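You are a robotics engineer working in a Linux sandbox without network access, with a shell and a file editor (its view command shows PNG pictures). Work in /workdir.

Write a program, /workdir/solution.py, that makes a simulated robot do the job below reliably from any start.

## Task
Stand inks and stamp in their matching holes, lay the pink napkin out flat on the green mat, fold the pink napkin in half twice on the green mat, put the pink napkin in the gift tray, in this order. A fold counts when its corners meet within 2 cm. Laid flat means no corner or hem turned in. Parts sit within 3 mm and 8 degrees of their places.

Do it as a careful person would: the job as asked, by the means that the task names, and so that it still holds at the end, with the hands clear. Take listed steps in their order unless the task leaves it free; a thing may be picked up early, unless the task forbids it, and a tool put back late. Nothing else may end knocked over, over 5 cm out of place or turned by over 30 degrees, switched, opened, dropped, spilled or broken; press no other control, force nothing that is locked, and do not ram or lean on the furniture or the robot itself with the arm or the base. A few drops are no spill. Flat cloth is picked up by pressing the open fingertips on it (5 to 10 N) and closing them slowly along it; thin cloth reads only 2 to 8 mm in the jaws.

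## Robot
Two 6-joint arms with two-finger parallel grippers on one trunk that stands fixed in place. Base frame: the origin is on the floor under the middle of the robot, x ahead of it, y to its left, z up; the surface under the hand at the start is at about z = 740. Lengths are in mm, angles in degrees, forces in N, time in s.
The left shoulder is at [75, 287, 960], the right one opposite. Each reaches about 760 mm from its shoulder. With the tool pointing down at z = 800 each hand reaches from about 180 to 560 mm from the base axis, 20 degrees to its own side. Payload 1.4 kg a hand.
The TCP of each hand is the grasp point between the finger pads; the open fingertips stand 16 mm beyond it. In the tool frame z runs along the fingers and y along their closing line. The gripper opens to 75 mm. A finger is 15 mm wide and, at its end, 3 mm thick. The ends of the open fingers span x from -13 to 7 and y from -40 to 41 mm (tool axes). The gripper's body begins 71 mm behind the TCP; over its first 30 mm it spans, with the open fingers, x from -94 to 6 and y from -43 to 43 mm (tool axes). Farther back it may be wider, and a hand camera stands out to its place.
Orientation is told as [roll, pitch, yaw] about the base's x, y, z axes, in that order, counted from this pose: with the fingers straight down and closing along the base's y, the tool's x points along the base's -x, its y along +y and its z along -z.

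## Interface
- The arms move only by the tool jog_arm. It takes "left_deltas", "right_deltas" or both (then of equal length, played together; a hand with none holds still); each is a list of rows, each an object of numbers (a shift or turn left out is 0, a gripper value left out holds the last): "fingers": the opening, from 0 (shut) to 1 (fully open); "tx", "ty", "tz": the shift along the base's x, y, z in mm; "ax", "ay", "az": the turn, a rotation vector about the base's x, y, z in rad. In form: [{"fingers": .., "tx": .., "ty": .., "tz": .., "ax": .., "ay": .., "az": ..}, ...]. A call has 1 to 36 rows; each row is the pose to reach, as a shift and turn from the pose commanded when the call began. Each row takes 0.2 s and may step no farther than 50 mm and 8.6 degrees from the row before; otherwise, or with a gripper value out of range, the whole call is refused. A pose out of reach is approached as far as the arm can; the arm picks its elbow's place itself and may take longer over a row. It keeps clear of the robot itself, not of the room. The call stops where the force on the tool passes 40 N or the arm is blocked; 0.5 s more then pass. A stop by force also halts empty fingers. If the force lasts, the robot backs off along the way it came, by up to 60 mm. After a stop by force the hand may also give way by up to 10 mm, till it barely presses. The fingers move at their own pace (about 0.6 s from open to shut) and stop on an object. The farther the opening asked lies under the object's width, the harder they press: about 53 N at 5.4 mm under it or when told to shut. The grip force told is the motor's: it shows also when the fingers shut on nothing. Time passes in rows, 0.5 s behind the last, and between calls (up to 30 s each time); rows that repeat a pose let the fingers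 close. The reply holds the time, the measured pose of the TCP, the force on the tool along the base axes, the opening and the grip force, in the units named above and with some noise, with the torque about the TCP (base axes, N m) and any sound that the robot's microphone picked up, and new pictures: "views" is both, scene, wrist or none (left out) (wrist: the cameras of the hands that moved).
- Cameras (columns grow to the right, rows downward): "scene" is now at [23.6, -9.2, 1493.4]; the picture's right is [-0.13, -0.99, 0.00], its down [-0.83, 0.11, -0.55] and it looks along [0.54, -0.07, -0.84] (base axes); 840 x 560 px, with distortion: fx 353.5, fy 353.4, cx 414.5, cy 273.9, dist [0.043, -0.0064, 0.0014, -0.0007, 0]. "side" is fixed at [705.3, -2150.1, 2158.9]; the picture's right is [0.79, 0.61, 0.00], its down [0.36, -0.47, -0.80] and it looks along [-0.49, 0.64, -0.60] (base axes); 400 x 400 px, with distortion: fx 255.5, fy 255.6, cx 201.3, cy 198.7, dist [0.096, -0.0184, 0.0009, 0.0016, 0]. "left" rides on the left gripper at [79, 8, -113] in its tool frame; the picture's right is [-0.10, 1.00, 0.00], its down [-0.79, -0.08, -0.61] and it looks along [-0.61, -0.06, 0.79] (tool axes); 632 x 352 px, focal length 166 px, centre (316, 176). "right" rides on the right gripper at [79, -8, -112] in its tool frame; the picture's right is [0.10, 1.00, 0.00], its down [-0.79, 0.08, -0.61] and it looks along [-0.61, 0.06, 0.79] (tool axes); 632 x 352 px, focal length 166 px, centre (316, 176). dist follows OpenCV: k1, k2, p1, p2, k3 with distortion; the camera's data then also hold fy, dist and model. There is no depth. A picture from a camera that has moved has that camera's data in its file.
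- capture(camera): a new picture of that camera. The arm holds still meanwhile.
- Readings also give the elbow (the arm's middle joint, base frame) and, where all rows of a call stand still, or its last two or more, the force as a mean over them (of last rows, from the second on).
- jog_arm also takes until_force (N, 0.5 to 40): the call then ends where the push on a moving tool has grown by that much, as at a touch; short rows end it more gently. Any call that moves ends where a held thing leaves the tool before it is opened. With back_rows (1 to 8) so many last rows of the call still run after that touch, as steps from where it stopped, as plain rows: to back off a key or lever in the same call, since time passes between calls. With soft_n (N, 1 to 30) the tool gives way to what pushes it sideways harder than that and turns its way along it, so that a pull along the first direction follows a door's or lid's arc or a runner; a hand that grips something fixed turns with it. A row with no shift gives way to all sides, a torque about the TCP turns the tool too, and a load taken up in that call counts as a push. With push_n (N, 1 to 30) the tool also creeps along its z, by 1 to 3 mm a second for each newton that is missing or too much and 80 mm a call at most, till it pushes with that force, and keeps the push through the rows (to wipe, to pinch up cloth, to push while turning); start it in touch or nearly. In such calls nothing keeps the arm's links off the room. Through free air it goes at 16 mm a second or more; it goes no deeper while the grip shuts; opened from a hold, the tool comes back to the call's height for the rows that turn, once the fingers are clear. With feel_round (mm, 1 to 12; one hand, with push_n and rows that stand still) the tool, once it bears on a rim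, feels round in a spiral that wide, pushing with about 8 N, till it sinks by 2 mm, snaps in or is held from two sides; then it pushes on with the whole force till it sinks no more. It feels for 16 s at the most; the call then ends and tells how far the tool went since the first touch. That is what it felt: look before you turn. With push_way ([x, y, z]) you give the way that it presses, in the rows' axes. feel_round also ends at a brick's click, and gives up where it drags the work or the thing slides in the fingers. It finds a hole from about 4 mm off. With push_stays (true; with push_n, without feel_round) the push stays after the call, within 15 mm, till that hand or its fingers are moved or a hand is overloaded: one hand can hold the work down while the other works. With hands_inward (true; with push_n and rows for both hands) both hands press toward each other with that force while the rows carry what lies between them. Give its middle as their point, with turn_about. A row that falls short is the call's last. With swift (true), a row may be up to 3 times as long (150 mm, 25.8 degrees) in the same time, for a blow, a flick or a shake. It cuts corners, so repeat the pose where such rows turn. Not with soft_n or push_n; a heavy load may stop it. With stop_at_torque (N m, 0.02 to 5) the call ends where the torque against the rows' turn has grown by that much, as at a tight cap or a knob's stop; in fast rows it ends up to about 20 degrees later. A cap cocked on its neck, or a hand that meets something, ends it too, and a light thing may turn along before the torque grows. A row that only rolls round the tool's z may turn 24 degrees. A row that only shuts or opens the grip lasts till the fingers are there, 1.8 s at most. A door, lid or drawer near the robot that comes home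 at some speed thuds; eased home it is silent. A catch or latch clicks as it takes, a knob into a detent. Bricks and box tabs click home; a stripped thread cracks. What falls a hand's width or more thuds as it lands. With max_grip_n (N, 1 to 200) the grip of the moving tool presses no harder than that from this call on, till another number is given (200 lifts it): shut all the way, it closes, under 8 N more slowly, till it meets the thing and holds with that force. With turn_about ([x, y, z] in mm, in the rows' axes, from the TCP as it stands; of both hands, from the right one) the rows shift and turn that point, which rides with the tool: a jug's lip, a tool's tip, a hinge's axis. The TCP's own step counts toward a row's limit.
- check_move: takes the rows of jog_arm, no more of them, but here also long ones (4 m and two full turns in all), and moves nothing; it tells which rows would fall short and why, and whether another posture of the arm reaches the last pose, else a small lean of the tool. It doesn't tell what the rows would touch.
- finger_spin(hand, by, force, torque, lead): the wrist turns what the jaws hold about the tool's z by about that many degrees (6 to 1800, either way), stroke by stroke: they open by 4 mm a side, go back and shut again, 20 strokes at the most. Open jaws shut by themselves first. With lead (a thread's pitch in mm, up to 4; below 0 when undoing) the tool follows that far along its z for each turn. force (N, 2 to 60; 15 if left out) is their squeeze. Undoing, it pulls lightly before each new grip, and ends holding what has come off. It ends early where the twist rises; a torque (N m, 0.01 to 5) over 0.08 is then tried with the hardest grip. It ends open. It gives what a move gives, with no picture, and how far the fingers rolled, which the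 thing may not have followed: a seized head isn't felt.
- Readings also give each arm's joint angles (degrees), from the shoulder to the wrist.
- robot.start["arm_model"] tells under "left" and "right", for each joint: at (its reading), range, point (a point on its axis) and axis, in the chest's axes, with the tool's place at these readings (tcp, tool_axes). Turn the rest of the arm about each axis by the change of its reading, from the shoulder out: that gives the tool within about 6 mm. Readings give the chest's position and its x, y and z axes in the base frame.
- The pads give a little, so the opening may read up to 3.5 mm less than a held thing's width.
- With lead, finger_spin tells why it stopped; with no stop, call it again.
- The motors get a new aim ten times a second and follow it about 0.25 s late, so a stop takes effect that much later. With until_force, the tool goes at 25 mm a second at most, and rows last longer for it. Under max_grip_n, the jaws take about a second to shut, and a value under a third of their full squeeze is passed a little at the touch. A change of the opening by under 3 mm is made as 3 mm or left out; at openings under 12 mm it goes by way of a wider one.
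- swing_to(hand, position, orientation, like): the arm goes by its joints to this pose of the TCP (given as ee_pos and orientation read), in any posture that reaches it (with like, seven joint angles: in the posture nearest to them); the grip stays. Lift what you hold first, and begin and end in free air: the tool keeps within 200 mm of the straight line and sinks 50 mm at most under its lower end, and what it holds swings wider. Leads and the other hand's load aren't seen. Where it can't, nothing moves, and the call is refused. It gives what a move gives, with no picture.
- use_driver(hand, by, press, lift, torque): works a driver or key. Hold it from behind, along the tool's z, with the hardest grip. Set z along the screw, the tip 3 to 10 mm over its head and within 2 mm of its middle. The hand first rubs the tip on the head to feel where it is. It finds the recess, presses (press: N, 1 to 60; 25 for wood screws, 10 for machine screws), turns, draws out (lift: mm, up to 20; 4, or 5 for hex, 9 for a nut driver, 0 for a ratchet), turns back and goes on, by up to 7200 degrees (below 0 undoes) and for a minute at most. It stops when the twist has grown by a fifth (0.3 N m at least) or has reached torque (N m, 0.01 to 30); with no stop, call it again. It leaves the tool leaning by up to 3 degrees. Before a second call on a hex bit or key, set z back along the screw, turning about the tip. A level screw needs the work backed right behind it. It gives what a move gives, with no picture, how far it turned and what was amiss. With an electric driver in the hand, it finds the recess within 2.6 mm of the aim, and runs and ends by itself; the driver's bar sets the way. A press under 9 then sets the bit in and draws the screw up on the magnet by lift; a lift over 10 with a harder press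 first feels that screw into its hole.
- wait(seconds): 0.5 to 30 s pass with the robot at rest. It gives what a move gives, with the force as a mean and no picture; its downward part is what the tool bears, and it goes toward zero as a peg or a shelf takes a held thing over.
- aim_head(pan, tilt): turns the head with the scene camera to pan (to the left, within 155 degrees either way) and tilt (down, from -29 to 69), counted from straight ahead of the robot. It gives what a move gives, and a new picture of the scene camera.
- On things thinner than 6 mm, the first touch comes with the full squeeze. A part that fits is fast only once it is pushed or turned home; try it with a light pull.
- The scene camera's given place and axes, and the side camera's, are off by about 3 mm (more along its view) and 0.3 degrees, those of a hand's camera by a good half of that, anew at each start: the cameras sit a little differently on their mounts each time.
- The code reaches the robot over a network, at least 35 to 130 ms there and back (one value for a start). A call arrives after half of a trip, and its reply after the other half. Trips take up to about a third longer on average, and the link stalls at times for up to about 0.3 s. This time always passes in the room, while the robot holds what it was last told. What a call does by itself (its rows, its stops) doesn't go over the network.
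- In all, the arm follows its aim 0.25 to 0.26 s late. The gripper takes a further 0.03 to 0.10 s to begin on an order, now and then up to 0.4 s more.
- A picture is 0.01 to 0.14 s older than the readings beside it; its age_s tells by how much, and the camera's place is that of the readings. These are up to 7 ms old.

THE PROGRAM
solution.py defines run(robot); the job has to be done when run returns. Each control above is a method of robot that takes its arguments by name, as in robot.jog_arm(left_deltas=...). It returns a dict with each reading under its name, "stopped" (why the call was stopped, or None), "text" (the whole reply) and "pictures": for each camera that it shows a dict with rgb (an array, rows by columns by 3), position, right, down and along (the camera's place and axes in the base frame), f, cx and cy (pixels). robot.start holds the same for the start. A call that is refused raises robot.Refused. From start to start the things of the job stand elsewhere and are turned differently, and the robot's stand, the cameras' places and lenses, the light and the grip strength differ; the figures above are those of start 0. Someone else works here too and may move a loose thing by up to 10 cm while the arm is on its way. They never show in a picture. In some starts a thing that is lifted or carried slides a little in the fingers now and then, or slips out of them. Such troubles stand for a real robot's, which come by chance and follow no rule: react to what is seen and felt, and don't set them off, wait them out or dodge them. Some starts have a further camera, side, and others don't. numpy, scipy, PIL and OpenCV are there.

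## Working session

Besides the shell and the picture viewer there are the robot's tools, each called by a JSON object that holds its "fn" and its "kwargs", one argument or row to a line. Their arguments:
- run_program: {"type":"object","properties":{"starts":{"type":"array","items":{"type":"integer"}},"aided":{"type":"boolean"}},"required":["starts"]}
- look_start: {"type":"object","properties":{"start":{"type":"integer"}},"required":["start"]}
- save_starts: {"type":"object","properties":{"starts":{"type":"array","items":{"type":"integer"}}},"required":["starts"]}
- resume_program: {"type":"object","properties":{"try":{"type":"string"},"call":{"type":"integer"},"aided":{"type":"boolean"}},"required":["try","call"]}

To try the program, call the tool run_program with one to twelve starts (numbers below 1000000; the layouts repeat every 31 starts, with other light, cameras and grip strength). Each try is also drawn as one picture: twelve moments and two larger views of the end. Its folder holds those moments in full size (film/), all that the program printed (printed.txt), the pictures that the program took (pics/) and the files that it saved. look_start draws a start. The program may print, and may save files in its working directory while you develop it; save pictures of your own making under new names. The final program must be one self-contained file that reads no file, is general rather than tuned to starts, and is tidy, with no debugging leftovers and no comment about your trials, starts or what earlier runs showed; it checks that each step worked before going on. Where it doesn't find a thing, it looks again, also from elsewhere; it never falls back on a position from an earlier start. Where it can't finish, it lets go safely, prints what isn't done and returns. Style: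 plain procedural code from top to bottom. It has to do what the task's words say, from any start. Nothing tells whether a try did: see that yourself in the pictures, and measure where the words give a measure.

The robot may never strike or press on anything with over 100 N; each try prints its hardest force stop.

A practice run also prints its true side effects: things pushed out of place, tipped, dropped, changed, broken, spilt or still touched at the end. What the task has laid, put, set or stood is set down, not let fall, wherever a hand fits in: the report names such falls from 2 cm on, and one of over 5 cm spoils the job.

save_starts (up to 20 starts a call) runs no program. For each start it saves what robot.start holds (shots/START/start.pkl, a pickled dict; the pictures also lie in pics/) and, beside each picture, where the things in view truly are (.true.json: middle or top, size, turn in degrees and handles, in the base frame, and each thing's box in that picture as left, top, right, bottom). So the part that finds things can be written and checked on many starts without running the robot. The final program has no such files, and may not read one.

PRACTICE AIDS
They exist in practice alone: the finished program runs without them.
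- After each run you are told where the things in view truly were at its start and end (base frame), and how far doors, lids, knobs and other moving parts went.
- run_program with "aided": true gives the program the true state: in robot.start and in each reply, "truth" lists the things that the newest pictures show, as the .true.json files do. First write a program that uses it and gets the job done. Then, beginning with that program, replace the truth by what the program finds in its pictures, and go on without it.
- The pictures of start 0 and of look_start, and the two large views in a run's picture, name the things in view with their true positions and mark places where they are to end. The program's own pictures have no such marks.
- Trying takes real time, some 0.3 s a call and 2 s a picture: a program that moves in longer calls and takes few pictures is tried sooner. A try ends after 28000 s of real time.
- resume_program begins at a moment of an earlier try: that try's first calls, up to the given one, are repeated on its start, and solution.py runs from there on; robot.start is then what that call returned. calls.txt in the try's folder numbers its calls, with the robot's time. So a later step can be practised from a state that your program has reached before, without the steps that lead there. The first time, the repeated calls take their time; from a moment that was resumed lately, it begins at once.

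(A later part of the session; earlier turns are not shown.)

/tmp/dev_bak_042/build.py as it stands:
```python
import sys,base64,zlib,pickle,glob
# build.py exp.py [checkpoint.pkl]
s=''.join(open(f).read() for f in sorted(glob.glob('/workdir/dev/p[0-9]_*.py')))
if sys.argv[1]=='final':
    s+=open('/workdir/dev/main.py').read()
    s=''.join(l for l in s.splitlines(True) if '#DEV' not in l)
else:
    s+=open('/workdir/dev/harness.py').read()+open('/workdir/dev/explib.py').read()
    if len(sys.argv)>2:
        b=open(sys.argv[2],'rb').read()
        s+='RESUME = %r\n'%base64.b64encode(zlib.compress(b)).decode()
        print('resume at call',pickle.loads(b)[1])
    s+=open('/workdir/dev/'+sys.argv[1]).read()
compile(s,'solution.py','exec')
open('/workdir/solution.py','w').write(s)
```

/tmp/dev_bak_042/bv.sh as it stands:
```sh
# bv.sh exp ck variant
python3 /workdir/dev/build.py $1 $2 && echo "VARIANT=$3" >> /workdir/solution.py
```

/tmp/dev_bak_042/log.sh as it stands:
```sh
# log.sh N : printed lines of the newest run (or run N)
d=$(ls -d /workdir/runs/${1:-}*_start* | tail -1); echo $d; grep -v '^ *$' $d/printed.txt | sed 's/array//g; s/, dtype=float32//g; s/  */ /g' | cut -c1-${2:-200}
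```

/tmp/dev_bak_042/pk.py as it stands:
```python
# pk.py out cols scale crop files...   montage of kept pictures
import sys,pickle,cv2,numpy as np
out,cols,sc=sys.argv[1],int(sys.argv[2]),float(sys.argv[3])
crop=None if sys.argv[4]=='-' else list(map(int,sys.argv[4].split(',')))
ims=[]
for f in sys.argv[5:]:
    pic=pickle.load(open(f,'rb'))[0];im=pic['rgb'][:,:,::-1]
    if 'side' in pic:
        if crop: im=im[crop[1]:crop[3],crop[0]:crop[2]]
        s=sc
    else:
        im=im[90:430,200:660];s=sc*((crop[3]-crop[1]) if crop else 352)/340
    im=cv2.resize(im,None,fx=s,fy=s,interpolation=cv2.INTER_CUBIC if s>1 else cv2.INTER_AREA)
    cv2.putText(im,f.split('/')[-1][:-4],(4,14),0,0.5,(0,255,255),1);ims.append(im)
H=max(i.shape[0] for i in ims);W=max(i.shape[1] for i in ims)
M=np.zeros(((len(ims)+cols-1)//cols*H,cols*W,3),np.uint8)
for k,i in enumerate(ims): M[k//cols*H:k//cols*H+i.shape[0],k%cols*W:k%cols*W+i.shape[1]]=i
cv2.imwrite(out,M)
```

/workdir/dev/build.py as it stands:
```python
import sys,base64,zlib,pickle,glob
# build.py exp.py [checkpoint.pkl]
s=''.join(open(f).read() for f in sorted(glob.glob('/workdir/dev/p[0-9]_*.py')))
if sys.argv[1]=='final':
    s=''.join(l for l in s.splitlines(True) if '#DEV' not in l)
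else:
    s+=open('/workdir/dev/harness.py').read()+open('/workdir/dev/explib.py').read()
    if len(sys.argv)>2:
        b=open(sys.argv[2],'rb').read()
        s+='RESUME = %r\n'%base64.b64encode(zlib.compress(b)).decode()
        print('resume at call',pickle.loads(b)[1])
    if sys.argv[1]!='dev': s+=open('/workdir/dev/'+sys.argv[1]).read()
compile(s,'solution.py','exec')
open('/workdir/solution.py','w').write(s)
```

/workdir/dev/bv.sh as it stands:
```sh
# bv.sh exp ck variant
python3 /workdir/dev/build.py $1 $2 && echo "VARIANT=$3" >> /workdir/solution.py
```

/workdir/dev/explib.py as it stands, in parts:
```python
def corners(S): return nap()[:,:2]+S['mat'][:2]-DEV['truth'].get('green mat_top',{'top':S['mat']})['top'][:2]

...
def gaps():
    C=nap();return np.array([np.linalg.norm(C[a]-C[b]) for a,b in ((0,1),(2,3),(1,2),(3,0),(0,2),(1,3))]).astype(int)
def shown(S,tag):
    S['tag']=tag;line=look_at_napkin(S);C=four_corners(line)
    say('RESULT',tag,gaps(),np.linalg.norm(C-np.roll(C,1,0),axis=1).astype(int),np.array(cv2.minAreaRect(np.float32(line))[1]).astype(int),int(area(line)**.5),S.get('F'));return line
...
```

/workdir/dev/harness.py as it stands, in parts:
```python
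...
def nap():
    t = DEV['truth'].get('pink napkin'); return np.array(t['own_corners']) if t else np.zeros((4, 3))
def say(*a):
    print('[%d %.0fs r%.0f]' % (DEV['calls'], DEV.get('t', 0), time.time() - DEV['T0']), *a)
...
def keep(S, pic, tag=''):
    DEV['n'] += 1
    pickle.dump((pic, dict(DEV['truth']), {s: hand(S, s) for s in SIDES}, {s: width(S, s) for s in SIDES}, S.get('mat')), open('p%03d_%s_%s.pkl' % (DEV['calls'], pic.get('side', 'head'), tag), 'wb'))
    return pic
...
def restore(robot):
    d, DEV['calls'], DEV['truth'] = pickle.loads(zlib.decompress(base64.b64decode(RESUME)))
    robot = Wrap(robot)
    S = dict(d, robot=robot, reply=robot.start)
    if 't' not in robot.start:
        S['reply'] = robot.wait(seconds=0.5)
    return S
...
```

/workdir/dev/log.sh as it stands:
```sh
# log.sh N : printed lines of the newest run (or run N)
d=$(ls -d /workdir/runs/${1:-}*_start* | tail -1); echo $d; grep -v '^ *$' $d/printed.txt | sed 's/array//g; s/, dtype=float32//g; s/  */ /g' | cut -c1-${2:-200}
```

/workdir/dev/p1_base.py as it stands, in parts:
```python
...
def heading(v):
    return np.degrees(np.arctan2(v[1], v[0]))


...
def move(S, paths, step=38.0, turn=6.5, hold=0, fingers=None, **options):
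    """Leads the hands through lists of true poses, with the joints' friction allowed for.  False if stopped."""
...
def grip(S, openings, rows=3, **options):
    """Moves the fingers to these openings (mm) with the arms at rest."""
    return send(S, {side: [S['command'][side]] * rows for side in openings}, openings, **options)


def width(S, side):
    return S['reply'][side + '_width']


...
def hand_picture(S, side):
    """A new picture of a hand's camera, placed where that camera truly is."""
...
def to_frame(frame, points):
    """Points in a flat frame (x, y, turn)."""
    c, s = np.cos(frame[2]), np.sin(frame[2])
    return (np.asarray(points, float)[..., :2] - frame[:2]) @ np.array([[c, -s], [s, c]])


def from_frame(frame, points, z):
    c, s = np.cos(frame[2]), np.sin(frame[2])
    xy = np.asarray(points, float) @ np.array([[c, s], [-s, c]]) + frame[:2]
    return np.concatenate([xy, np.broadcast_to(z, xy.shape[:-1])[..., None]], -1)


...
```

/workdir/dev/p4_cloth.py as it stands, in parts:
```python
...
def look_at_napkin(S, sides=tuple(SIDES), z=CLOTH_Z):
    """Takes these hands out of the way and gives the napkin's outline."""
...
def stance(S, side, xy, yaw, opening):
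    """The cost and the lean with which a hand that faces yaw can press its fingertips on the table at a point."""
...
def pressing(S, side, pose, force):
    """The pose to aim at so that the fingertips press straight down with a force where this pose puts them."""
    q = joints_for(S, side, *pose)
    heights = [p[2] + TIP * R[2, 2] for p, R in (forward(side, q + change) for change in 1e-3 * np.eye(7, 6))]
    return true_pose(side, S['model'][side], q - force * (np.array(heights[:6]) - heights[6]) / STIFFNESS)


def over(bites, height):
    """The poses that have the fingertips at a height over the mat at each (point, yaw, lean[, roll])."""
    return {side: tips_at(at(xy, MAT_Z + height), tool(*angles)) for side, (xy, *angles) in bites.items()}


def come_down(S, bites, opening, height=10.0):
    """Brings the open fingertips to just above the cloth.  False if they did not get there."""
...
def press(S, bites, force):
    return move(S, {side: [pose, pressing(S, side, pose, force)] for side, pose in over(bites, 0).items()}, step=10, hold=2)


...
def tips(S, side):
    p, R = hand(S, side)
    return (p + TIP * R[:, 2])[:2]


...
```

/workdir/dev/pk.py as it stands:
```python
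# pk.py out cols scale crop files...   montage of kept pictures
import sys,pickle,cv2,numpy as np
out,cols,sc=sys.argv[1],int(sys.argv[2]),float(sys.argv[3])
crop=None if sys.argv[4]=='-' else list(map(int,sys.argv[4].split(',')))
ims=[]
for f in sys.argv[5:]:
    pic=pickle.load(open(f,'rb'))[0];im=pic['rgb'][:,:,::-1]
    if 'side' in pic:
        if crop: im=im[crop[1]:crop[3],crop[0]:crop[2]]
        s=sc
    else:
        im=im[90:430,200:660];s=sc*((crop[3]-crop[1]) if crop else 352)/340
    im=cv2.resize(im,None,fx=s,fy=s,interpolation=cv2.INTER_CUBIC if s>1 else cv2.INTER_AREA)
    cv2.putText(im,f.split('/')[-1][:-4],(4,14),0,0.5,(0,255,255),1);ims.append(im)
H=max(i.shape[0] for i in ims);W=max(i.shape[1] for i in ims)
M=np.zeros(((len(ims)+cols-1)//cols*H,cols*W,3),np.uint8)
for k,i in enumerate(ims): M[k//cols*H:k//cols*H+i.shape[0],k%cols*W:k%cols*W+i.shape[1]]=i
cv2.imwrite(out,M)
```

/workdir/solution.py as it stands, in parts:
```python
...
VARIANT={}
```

View /tmp/b.png

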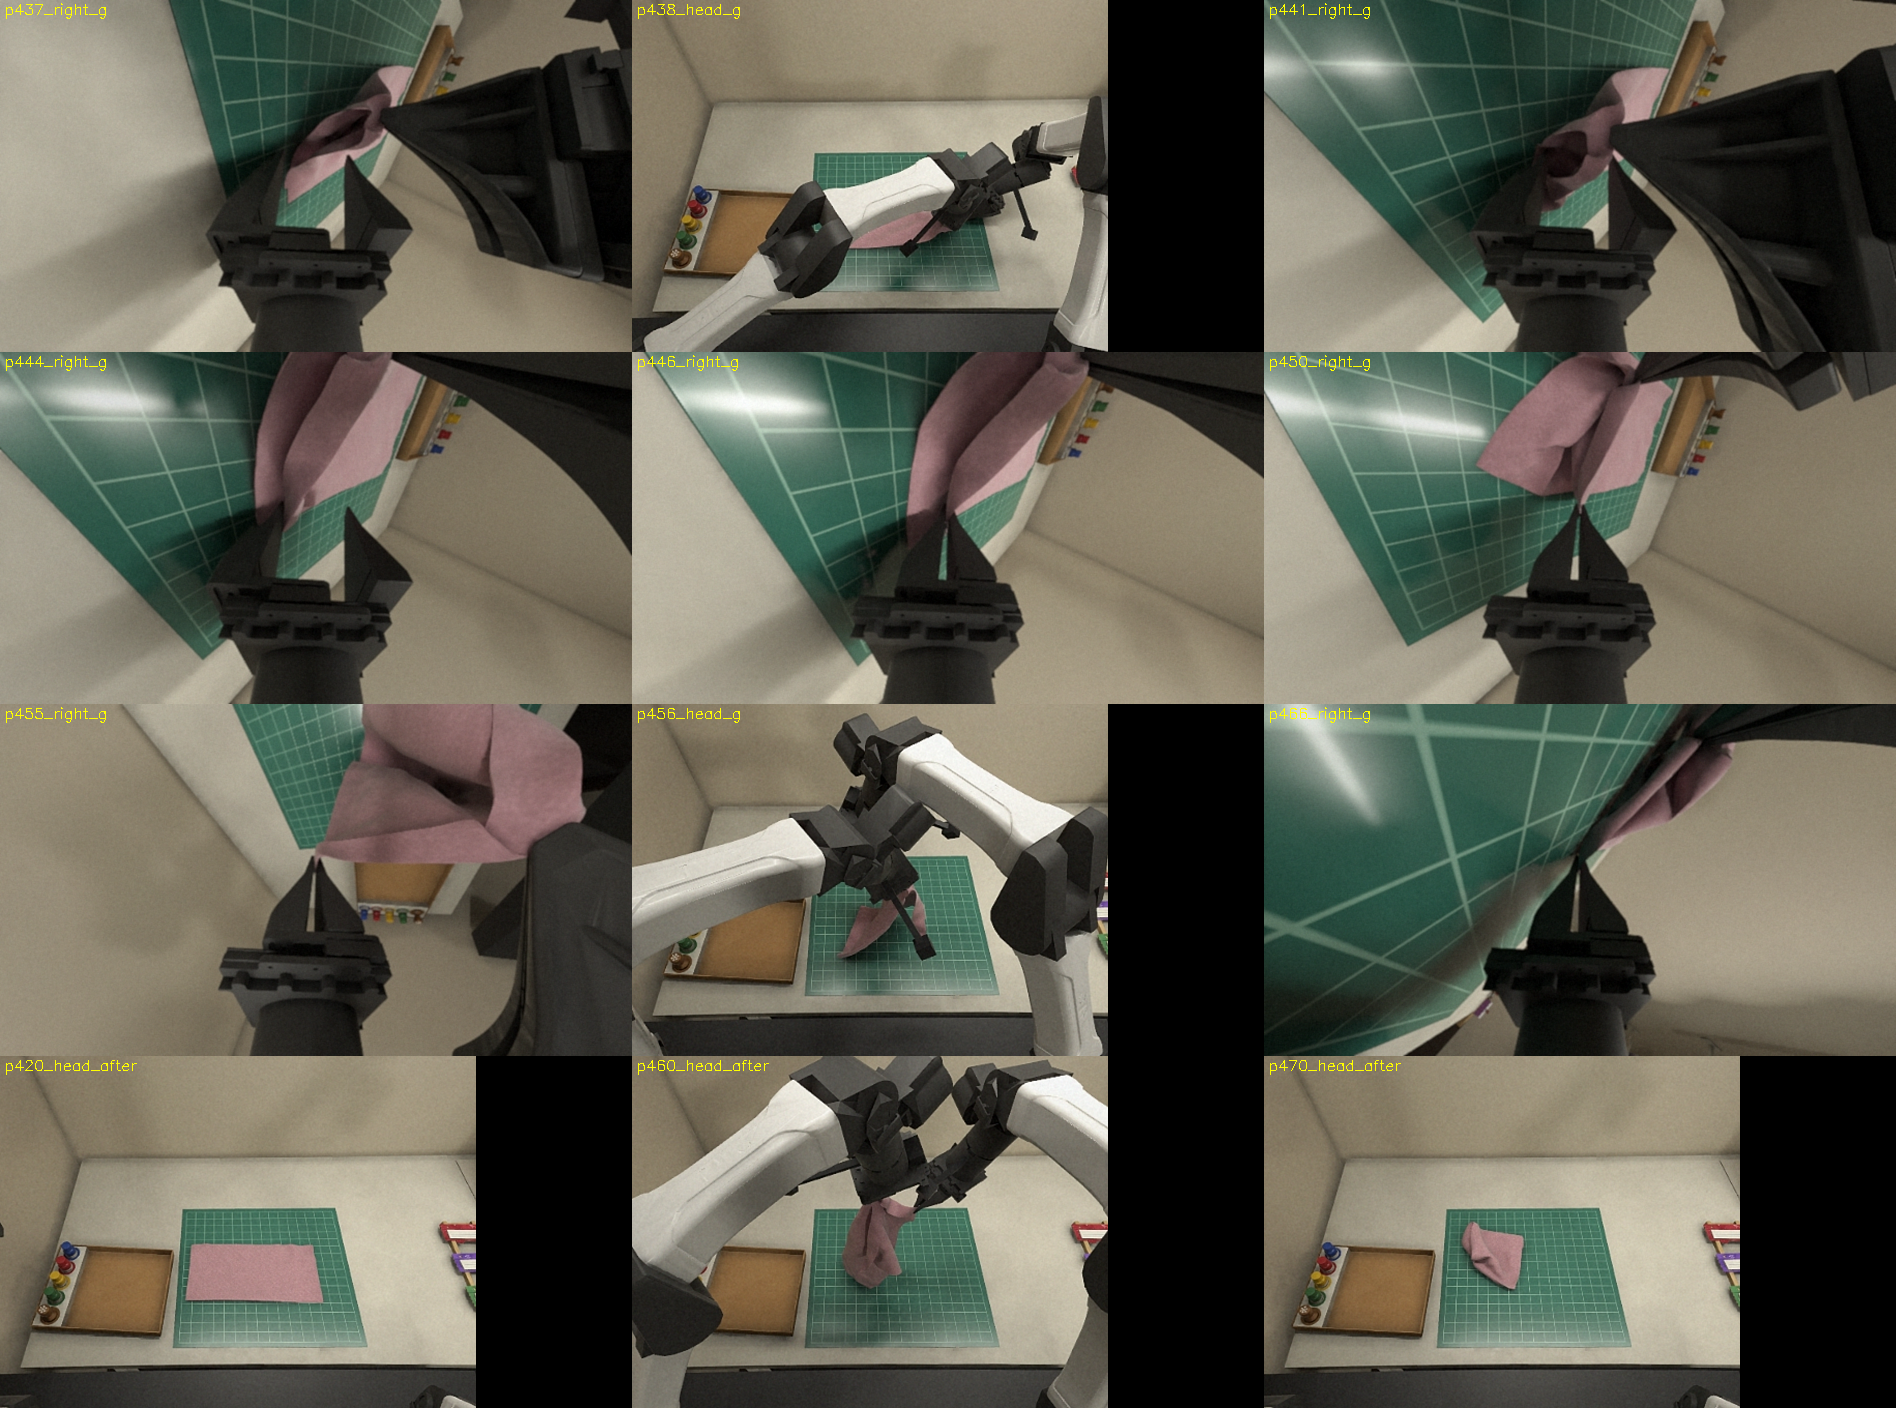

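```bash
cd /workdir; cat > dev/exp38.py <<'E'
def run(robot):
    S=restore(robot)
    try:
        line=look_at_napkin(S);r=lambda a:np.round(a).astype(int).tolist()
        for off,force,inset,opening,mode in VARIANT:
            C=corners(S);fr=np.r_[C.mean(0),np.radians(heading(C[0]+C[1]-C[2]-C[3])-90)]
            spot=from_frame(fr,[-inset,off],0)[:2];yaw=np.degrees(fr[2])
            b={'right':(spot,yaw,stance(S,'right',spot,yaw,opening)[1])}
            come_down(S,b,opening);press(S,b,force);f=S['reply']['right_force'][2];before=to_frame(fr,nap());t0=to_frame(fr,tips(S,'right'))
            if mode=='drag':
                for way in (-1,0):
                    b2={'right':(from_frame(fr,[-inset,off+22*way],0)[:2],)+b['right'][1:]}
                    move(S,{'right':pressing(S,'right',over(b2,0)['right'],force)},step=6,hold=2)
                    say('DRAG',force,f,r(to_frame(fr,tips(S,'right'))-t0),r((to_frame(fr,nap())-before).T))
            else:
                n=int(opening/mode);steps=np.linspace(opening,0,n+1)[1:];ok=grip(S,{'right':np.where(steps<4,0,steps)},rows=n)
                d=(to_frame(fr,nap())-before)[:,1];w=width(S,'right');t1=to_frame(fr,tips(S,'right'));keep(S,hand_picture(S,'right'),'g');press(S,b,force)
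                grip(S,{'right':np.linspace(0,opening,n+1)[1:]},rows=n)
                say('PINCH',off,force,inset,opening,mode,'f',f,ok,'w',w,'at',r(t0),r(t1),'top',r(d[3]-d[0]),'bottom',r(d[2]-d[1]),'d',r(d))
            move(S,over(b,40),step=14,hold=1);say('   after',r((to_frame(fr,nap())-before).T),gaps()[:2])
        shown(S,'after')
    except Exception: print(traceback.format_exc())
    print(' \n'*1100)
E
sh dev/bv.sh exp38.py runs/055_start2/ck_once.pkl '[(0,6,20,30,"drag"),(0,7,20,70,5),(0,14,20,70,5),(0,7,20,52,5),(0,14,20,52,5),(0,22,20,70,5),(0,14,20,30,"drag")]'
```

```text
resume at call 419
```

{"fn": "resume_program", "kwargs": {
  "try": "055_start2",
  "call": 419,
  "aided": true
}}

```text
start 2: the program ran to its end; ended at 827 s after 74 calls; force stops 0; side effects: none; picture: runs/057_start2/film.png
truly, at the start (base frame, mm): gift tray middle [388.0, 220.0, 754.0], turned -149.0 degrees; blue ink bottle middle [219.0, -226.0, 769.0], turned 35.0 degrees; red ink bottle middle [311.0, -356.0, 769.0], turned 108.0 degrees; yellow ink bottle middle [404.0, -383.0, 769.0], turned -34.0 degrees; green ink bottle middle [259.0, -396.0, 769.0], turned 0.0 degrees; snowflake stamp middle [424.0, -454.0, 767.0], turned 18.0 degrees; pink napkin middle [561.0, -326.0, 756.0], its own corners [[530.0, -233.0, 744.0], [513.0, -313.0, 741.0], [552.0, -492.0, 741.0], [644.0, -270.0, 741.0]], 32% lying open; green mat top [425.0, -100.0, 742.0], turned -90.0 degrees; gift tray top [405.0, 194.0, 746.0], turned -149.0 degrees
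truly, at the end (base frame, mm): gift tray middle [374.0, 270.0, 753.0], turned 176.0 degrees; blue ink bottle middle [462.0, 370.0, 773.0], turned 147.0 degrees; red ink bottle middle [423.0, 372.0, 773.0], turned -148.0 degrees; yellow ink bottle middle [384.0, 375.0, 773.0], turned 74.0 degrees; green ink bottle middle [345.0, 378.0, 773.0], turned 114.0 degrees; snowflake stamp middle [305.0, 381.0, 771.0], turned 142.0 degrees; pink napkin middle [442.0, -87.0, 747.0], its own corners [[543.0, 5.0, 743.0], [537.0, 19.0, 743.0], [531.0, -189.0, 744.0], [514.0, -188.0, 747.0]], 43% lying open; green mat top [425.0, -100.0, 742.0], turned -90.0 degrees; gift tray top [372.0, 239.0, 744.0], turned 176.0 degrees; green album page middle [347.0, -615.0, 755.0], turned -87.0 degrees
 [[0, 0, 0, -1], [1, 1, 1, 2]] [15 17]
[493 827s r378] after open 0.43 top 774.0 [[543, 5, 743], [537, 19, 743], [531, -189, 744], [514, -188, 747]] 
[493 827s r378] RESULT after [ 15  17 208 195 194 208] [165 241 158 293] [305 184] 204 {'taut': 4, 'opening': 36, 'drag': 35, 'inset': 4, 'turn': 0}
```

```bash
cd /workdir; sh dev/log.sh "" 260 | grep -v ' open True\| open 0'; d=$(ls -d runs/*_start* | tail -1); python3 dev/pk.py /tmp/b.png 3 1.3 130,0,500,260 $d/p*_g.pkl $(ls $d/p*_after.pkl | tail -1)
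```

```text
/workdir/runs/057_start2
[426 684s r15] DRAG 6 11.0 [1, -9] [[3, 3, 0, 0], [-6, -5, 0, -1]]
[427 686s r19] DRAG 6 11.0 [0, -8] [[3, 3, 0, 0], [-6, -5, 0, -1]]
[428 688s r22] after [[3, 3, 0, 0], [-6, -5, 0, -1]] [2 6]
[438 715s r102] PINCH 0 7 20 70 5 f 11.9 True w 4.2 at [-19, -1] [-19, -1] top 71 bottom 59 d [-39, -31, 28, 32]
[439 717s r107] after [[10, 5, 12, 11], [-15, -6, 15, 18]] [12 7]
[448 739s r159] PINCH 0 14 20 70 5 f 19.0 True w 4.6 at [-20, -1] [-19, -1] top 58 bottom 55 d [-39, -34, 21, 19]
[449 741s r164] after [[11, 12, 9, 8], [-18, -18, 18, 18]] [12 7]
[459 761s r222] PINCH 0 7 20 52 5 f 12.5 True w 4.0 at [-20, -3] [-20, -2] top 9 bottom 17 d [-10, -17, 0, -1]
[460 763s r229] after [[5, 9, 0, 0], [-7, -15, -1, -2]] [3 7]
[470 785s r284] PINCH 0 14 20 52 5 f 19.4 True w 4.6 at [-24, -2] [-24, -1] top 16 bottom 15 d [-11, -11, 4, 5]
[471 787s r289] after [[7, 7, -1, -1], [-9, -10, -6, -6]] [2 7]
stopped: stopped in row 5 (right hand): the held thing left the tool; the commanded pose is now the measured one
[481 807s r339] PINCH 0 22 20 70 5 f 27.6 False w 43.3 at [-19, -2] [-17, -1] top 15 bottom 15 d [-2, -1, 14, 13]
[482 810s r345] after [[12, 7, 18, 6], [-21, -8, 15, 11]] [15 16]
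[489 819s r364] DRAG 14 20.3 [2, -2] [[0, 0, 0, 0], [0, 0, 0, 0]]
[490 821s r369] DRAG 14 20.3 [1, -1] [[0, 0, 0, 0], [0, 0, 0, 0]]
[491 823s r374] after [[0, 0, 0, -1], [1, 1, 1, 2]] [15 17]
[493 827s r378] RESULT after [ 15 17 208 195 194 208] [165 241 158 293] [305 184] 204 {'taut': 4, 'opening': 36, 'drag': 35, 'inset': 4, 'turn': 0}
```

```bash
cd /workdir; ls; ls runs | tail -20; wc -l dev/*.py; cat dev/p5_fold.py
```

```text
dev
mont.py
pics
runs
shots
show_truth.py
solution.py
start0
045_start2
046_start2
047_start2
048_start2
049_start2
050_start2
051_start2
052_start2
053_start0
053_start1
053_start12
053_start17
053_start18
053_start19
053_start5
053_start8
054_start2
055_start2
056_start2
057_start2
    13 dev/an1.py
    34 dev/an2.py
    35 dev/an2b.py
    23 dev/an3.py
    14 dev/an4.py
    14 dev/build.py
    39 dev/exp1.py
    10 dev/exp10.py
    40 dev/exp11.py
    18 dev/exp12.py
    10 dev/exp13.py
    25 dev/exp14.py
    36 dev/exp15.py
     7 dev/exp16.py
    13 dev/exp17.py
    18 dev/exp18.py
    10 dev/exp19.py
    32 dev/exp2.py
    18 dev/exp20.py
    24 dev/exp21.py
    20 dev/exp22.py
    16 dev/exp23.py
    14 dev/exp24.py
    13 dev/exp25.py
    15 dev/exp26.py
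    18 dev/exp27.py
    20 dev/exp28.py
     9 dev/exp29.py
    18 dev/exp3.py
    31 dev/exp30.py
     9 dev/exp31.py
    34 dev/exp32.py
    31 dev/exp33.py
     9 dev/exp34.py
     9 dev/exp35.py
    18 dev/exp36.py
    51 dev/exp37.py
    23 dev/exp38.py
    18 dev/exp4.py
    30 dev/exp5.py
    36 dev/exp6.py
    23 dev/exp7.py
     8 dev/exp8.py
     7 dev/exp9.py
    13 dev/explib.py
    18 dev/explib_old.py
    54 dev/harness.py
    36 dev/kin.py
    26 dev/kin0.py
    33 dev/lib.py
    93 dev/matfit.py
    36 dev/mock.py
    70 dev/old_p5.py
   220 dev/old_p6.py
   192 dev/old_p6b.py
   589 dev/p1_base.py
   167 dev/p2_see.py
   379 dev/p3_parts.py
   486 dev/p4_cloth.py
   128 dev/p5_fold.py
   195 dev/p6_tray.py
    49 dev/p7_main.py
    18 dev/pk.py
    22 dev/plan.py
    14 dev/rect.py
     3 dev/st.py
    17 dev/t1.py
    13 dev/t10.py
    23 dev/t11.py
    22 dev/t12.py
    16 dev/t13.py
    17 dev/t14.py
     9 dev/t15.py
    12 dev/t16.py
    19 dev/t17.py
    16 dev/t18.py
    19 dev/t19.py
    13 dev/t2.py
    11 dev/t20.py
    15 dev/t21.py
    12 dev/t3.py
    25 dev/t4.py
    30 dev/t5.py
     9 dev/t6.py
    14 dev/t7.py
    23 dev/t8.py
    27 dev/t9.py
     4 dev/tv.py
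  4120 total


# ---------------------------------------------------------------- folding the napkin

HANG = NAPKIN / 2 + 18
# The way of the fingertips in laying the hanging napkin down, as (distance still to go, height).
DESCENT = ((240, 168), (135, 122), (45, 26), (0, 14))


def strung(S, frame, ahead, height, holds):
    """Poses of both hands abreast in a frame, with the fingers trailing along its x as far as reach demands.

    holds gives each hand's (y in the frame, yaw in the frame, lean, least trail); with a trail of 0 they may also lead.
    """
    poses = {}
    for side, (aside, turn, lean, trail) in holds.items():
        point, yaw = from_frame(frame, [ahead, aside], MAT_Z + height), np.degrees(frame[2]) + turn
        best = -np.inf
        for roll in np.arange(trail, 65, 4) if trail else sorted(range(-48, 49, 4), key=abs):
            pose = tips_at(point, tool(yaw, lean, -np.sign(turn) * roll))
            if (spare := margin(S, side, *pose)) > best:
                best, poses[side] = spare, pose
            if spare > 6:
                break
    return poses


def sweep(S, stages, **options):
    """Leads both hands through these poses.  False if they were stopped or lost the napkin."""
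    return (move(S, {side: [poses[side] for poses in stages] for side in SIDES}, **options)
            and all(holds_cloth(S, side) for side in SIDES))


def abreast(left, right):
    """The frame that has these points on its y axis, and half their distance."""
    return np.r_[(left + right) / 2, np.radians(heading(left - right) - 90)], np.linalg.norm(left - right) / 2


def laying_frame(S, turn, footprint, wish, holds):
    """The frame near a wished point in which both hands can lay the hanging napkin down on the mat."""
    frames, points = grid(np.arange(320, 461, 20), S['mat'][1] + np.arange(-120, 121, 15), [np.radians(turn)]), hand_points(4)
    strains = [sum(min(strain(S, side, pose, points), 200) for stage in (DESCENT[0], DESCENT[-1])
                   for side, pose in strung(S, frame, *stage, holds).items()) for frame in frames]
    return best_frame(S, frames, footprint, [], 4.0, np.linalg.norm(frames[:, :2] - wish, axis=1) / 5 + strains)


def swing_over(S, start, frame, holds, later):
    """Lifts the napkin in one frame and carries it to where its descent begins in another, changing to the later holds."""
    ahead, height = DESCENT[0]
    goal = np.r_[from_frame(frame, [ahead, 0], 0)[:2], frame[2]]
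    stages = []
    for share in np.linspace(0, 1, 7):
        now = {side: np.add(holds[side], np.subtract(later[side], holds[side]) * [share, share, share, 0]) for side in SIDES}
        stages.append(strung(S, start + (goal - start) * share, 0, height, now))
    return (sweep(S, [strung(S, start, 0, HANG, holds)], step=24)
            and sweep(S, stages + [strung(S, frame, ahead, height, later)], step=26, turn=5, hold=3))


def lay_doubled(S, frame, holds):
    """Lays the hanging napkin down so that it trails from the frame's origin along its x."""
    settle(S, SIDES, 4, 1)
    say('hanging', to_frame(frame, corners(S)).T.round().tolist(), nap()[:, 2] - 742, [width(S, side) for side in SIDES])  #DEV
    path = [np.add(a, np.subtract(b, a) * share) for a, b in zip(DESCENT, DESCENT[1:]) for share in (0, 0.5, 1)]
    S['last'] = frame  #DEV
    return sweep(S, [strung(S, frame, ahead, height, holds) for ahead, height in path], step=28, hold=2)


def fold_once(S, line):
    """Lifts the flat napkin along its middle line and lays it down doubled, the fold toward the robot."""
    bites = middle_bites(S, line)
    start, half = abreast(bites['left'][0], bites['right'][0])
    holds = {side: (sign * (half + 6), -90 * sign, bites[side][2], 0) for side, sign in SIDES.items()}
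    later = {side: hold[:3] + (40,) for side, hold in holds.items()}
    frame = laying_frame(S, 0, oblong(-10, 140, 142), (340, 0), later)
    say('fold once', frame, half, to_frame(start, corners(S)).T.round().tolist(), nap()[:, 2] - 742)  #DEV
    return pinch(S, bites) and swing_over(S, start, frame, holds, later) and lay_doubled(S, frame, later)


def fold_again(S, line):
    """Lifts the doubled napkin along its short middle line, turns it and lays it down in four layers.

    The right hand pinches the open side and rolls aside for the left hand.  Only a firm press takes both layers.
    """
    corners = four_corners(line)
    far, near = (corners[0] + corners[1]) / 2, (corners[2] + corners[3]) / 2
    yaw = heading(far - near)
    spots = {'right': far - 18 * toward(yaw) + 3 * toward(yaw + 90), 'left': near + 16 * toward(yaw) + 3 * toward(yaw + 90)}
    start, half = abreast(spots['left'], spots['right'])
    start[2] = np.radians(yaw + 90)
    holds, later = {}, {'left': (half + 3, -90, 24, 44), 'right': (-half - 3, -55, -10, 44)}
    frame = laying_frame(S, -20, oblong(-20, 135, 75), (390, -40), later)
    say('fold again', frame, half)  #DEV
    for side, force, roll in (('right', 24, 52), ('left', 8, 0)):
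        lean = stance(S, side, spots[side], yaw, 34)[1]
        a = nap()  #DEV
        if lean is None or not pinch(S, {side: (spots[side], yaw, lean)}, 34, force, 16):
            return False
        holds[side] = SIDES[side] * half, -90, lean, roll
        move(S, strung(S, start, 0, 16, {side: holds[side]}), hold=1)
        settle(S, [side], 2, 2)
        say('shift', side, (to_frame(start, nap()) - to_frame(start, a)).T.round().tolist())  #DEV
    holds['left'] = half, -90, max(holds['left'][2], 24), 0
    return swing_over(S, start, frame, holds, later) and lay_doubled(S, frame, later)


def misfit(line, length, breadth):
    """By how many mm an outline differs from an oblong of this size."""
    sides = sorted(cv2.minAreaRect(np.float32(line))[1])
    return max(abs(sides[0] - breadth), abs(sides[1] - length), abs(area(line) - length * breadth) / length)


def fold_twice(S):
    """Lays the napkin flat and folds it twice, beginning anew if a fold turns out badly.  Gives the packet's outline."""
    for _ in range(8):
        line = lay_flat(S)
        checkpoint(S, 'flat%d' % DEV['calls'])  #DEV
        fold_once(S, line)
        for count in range(4):
            release(S, opening=26, height=14)
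            S['tag'] = 'fold%d' % (count + 1)  #DEV
            line = look_at_napkin(S, z=CLOTH_Z + 2)
            judged(S, line)  #DEV
            if count and misfit(line, 158, 156) < 16:
                return line
            if count == 3 or misfit(line, 316, 158) > 14:
                break
            fold_again(S, line)
    raise Trouble('the folds do not come out neatly')
```

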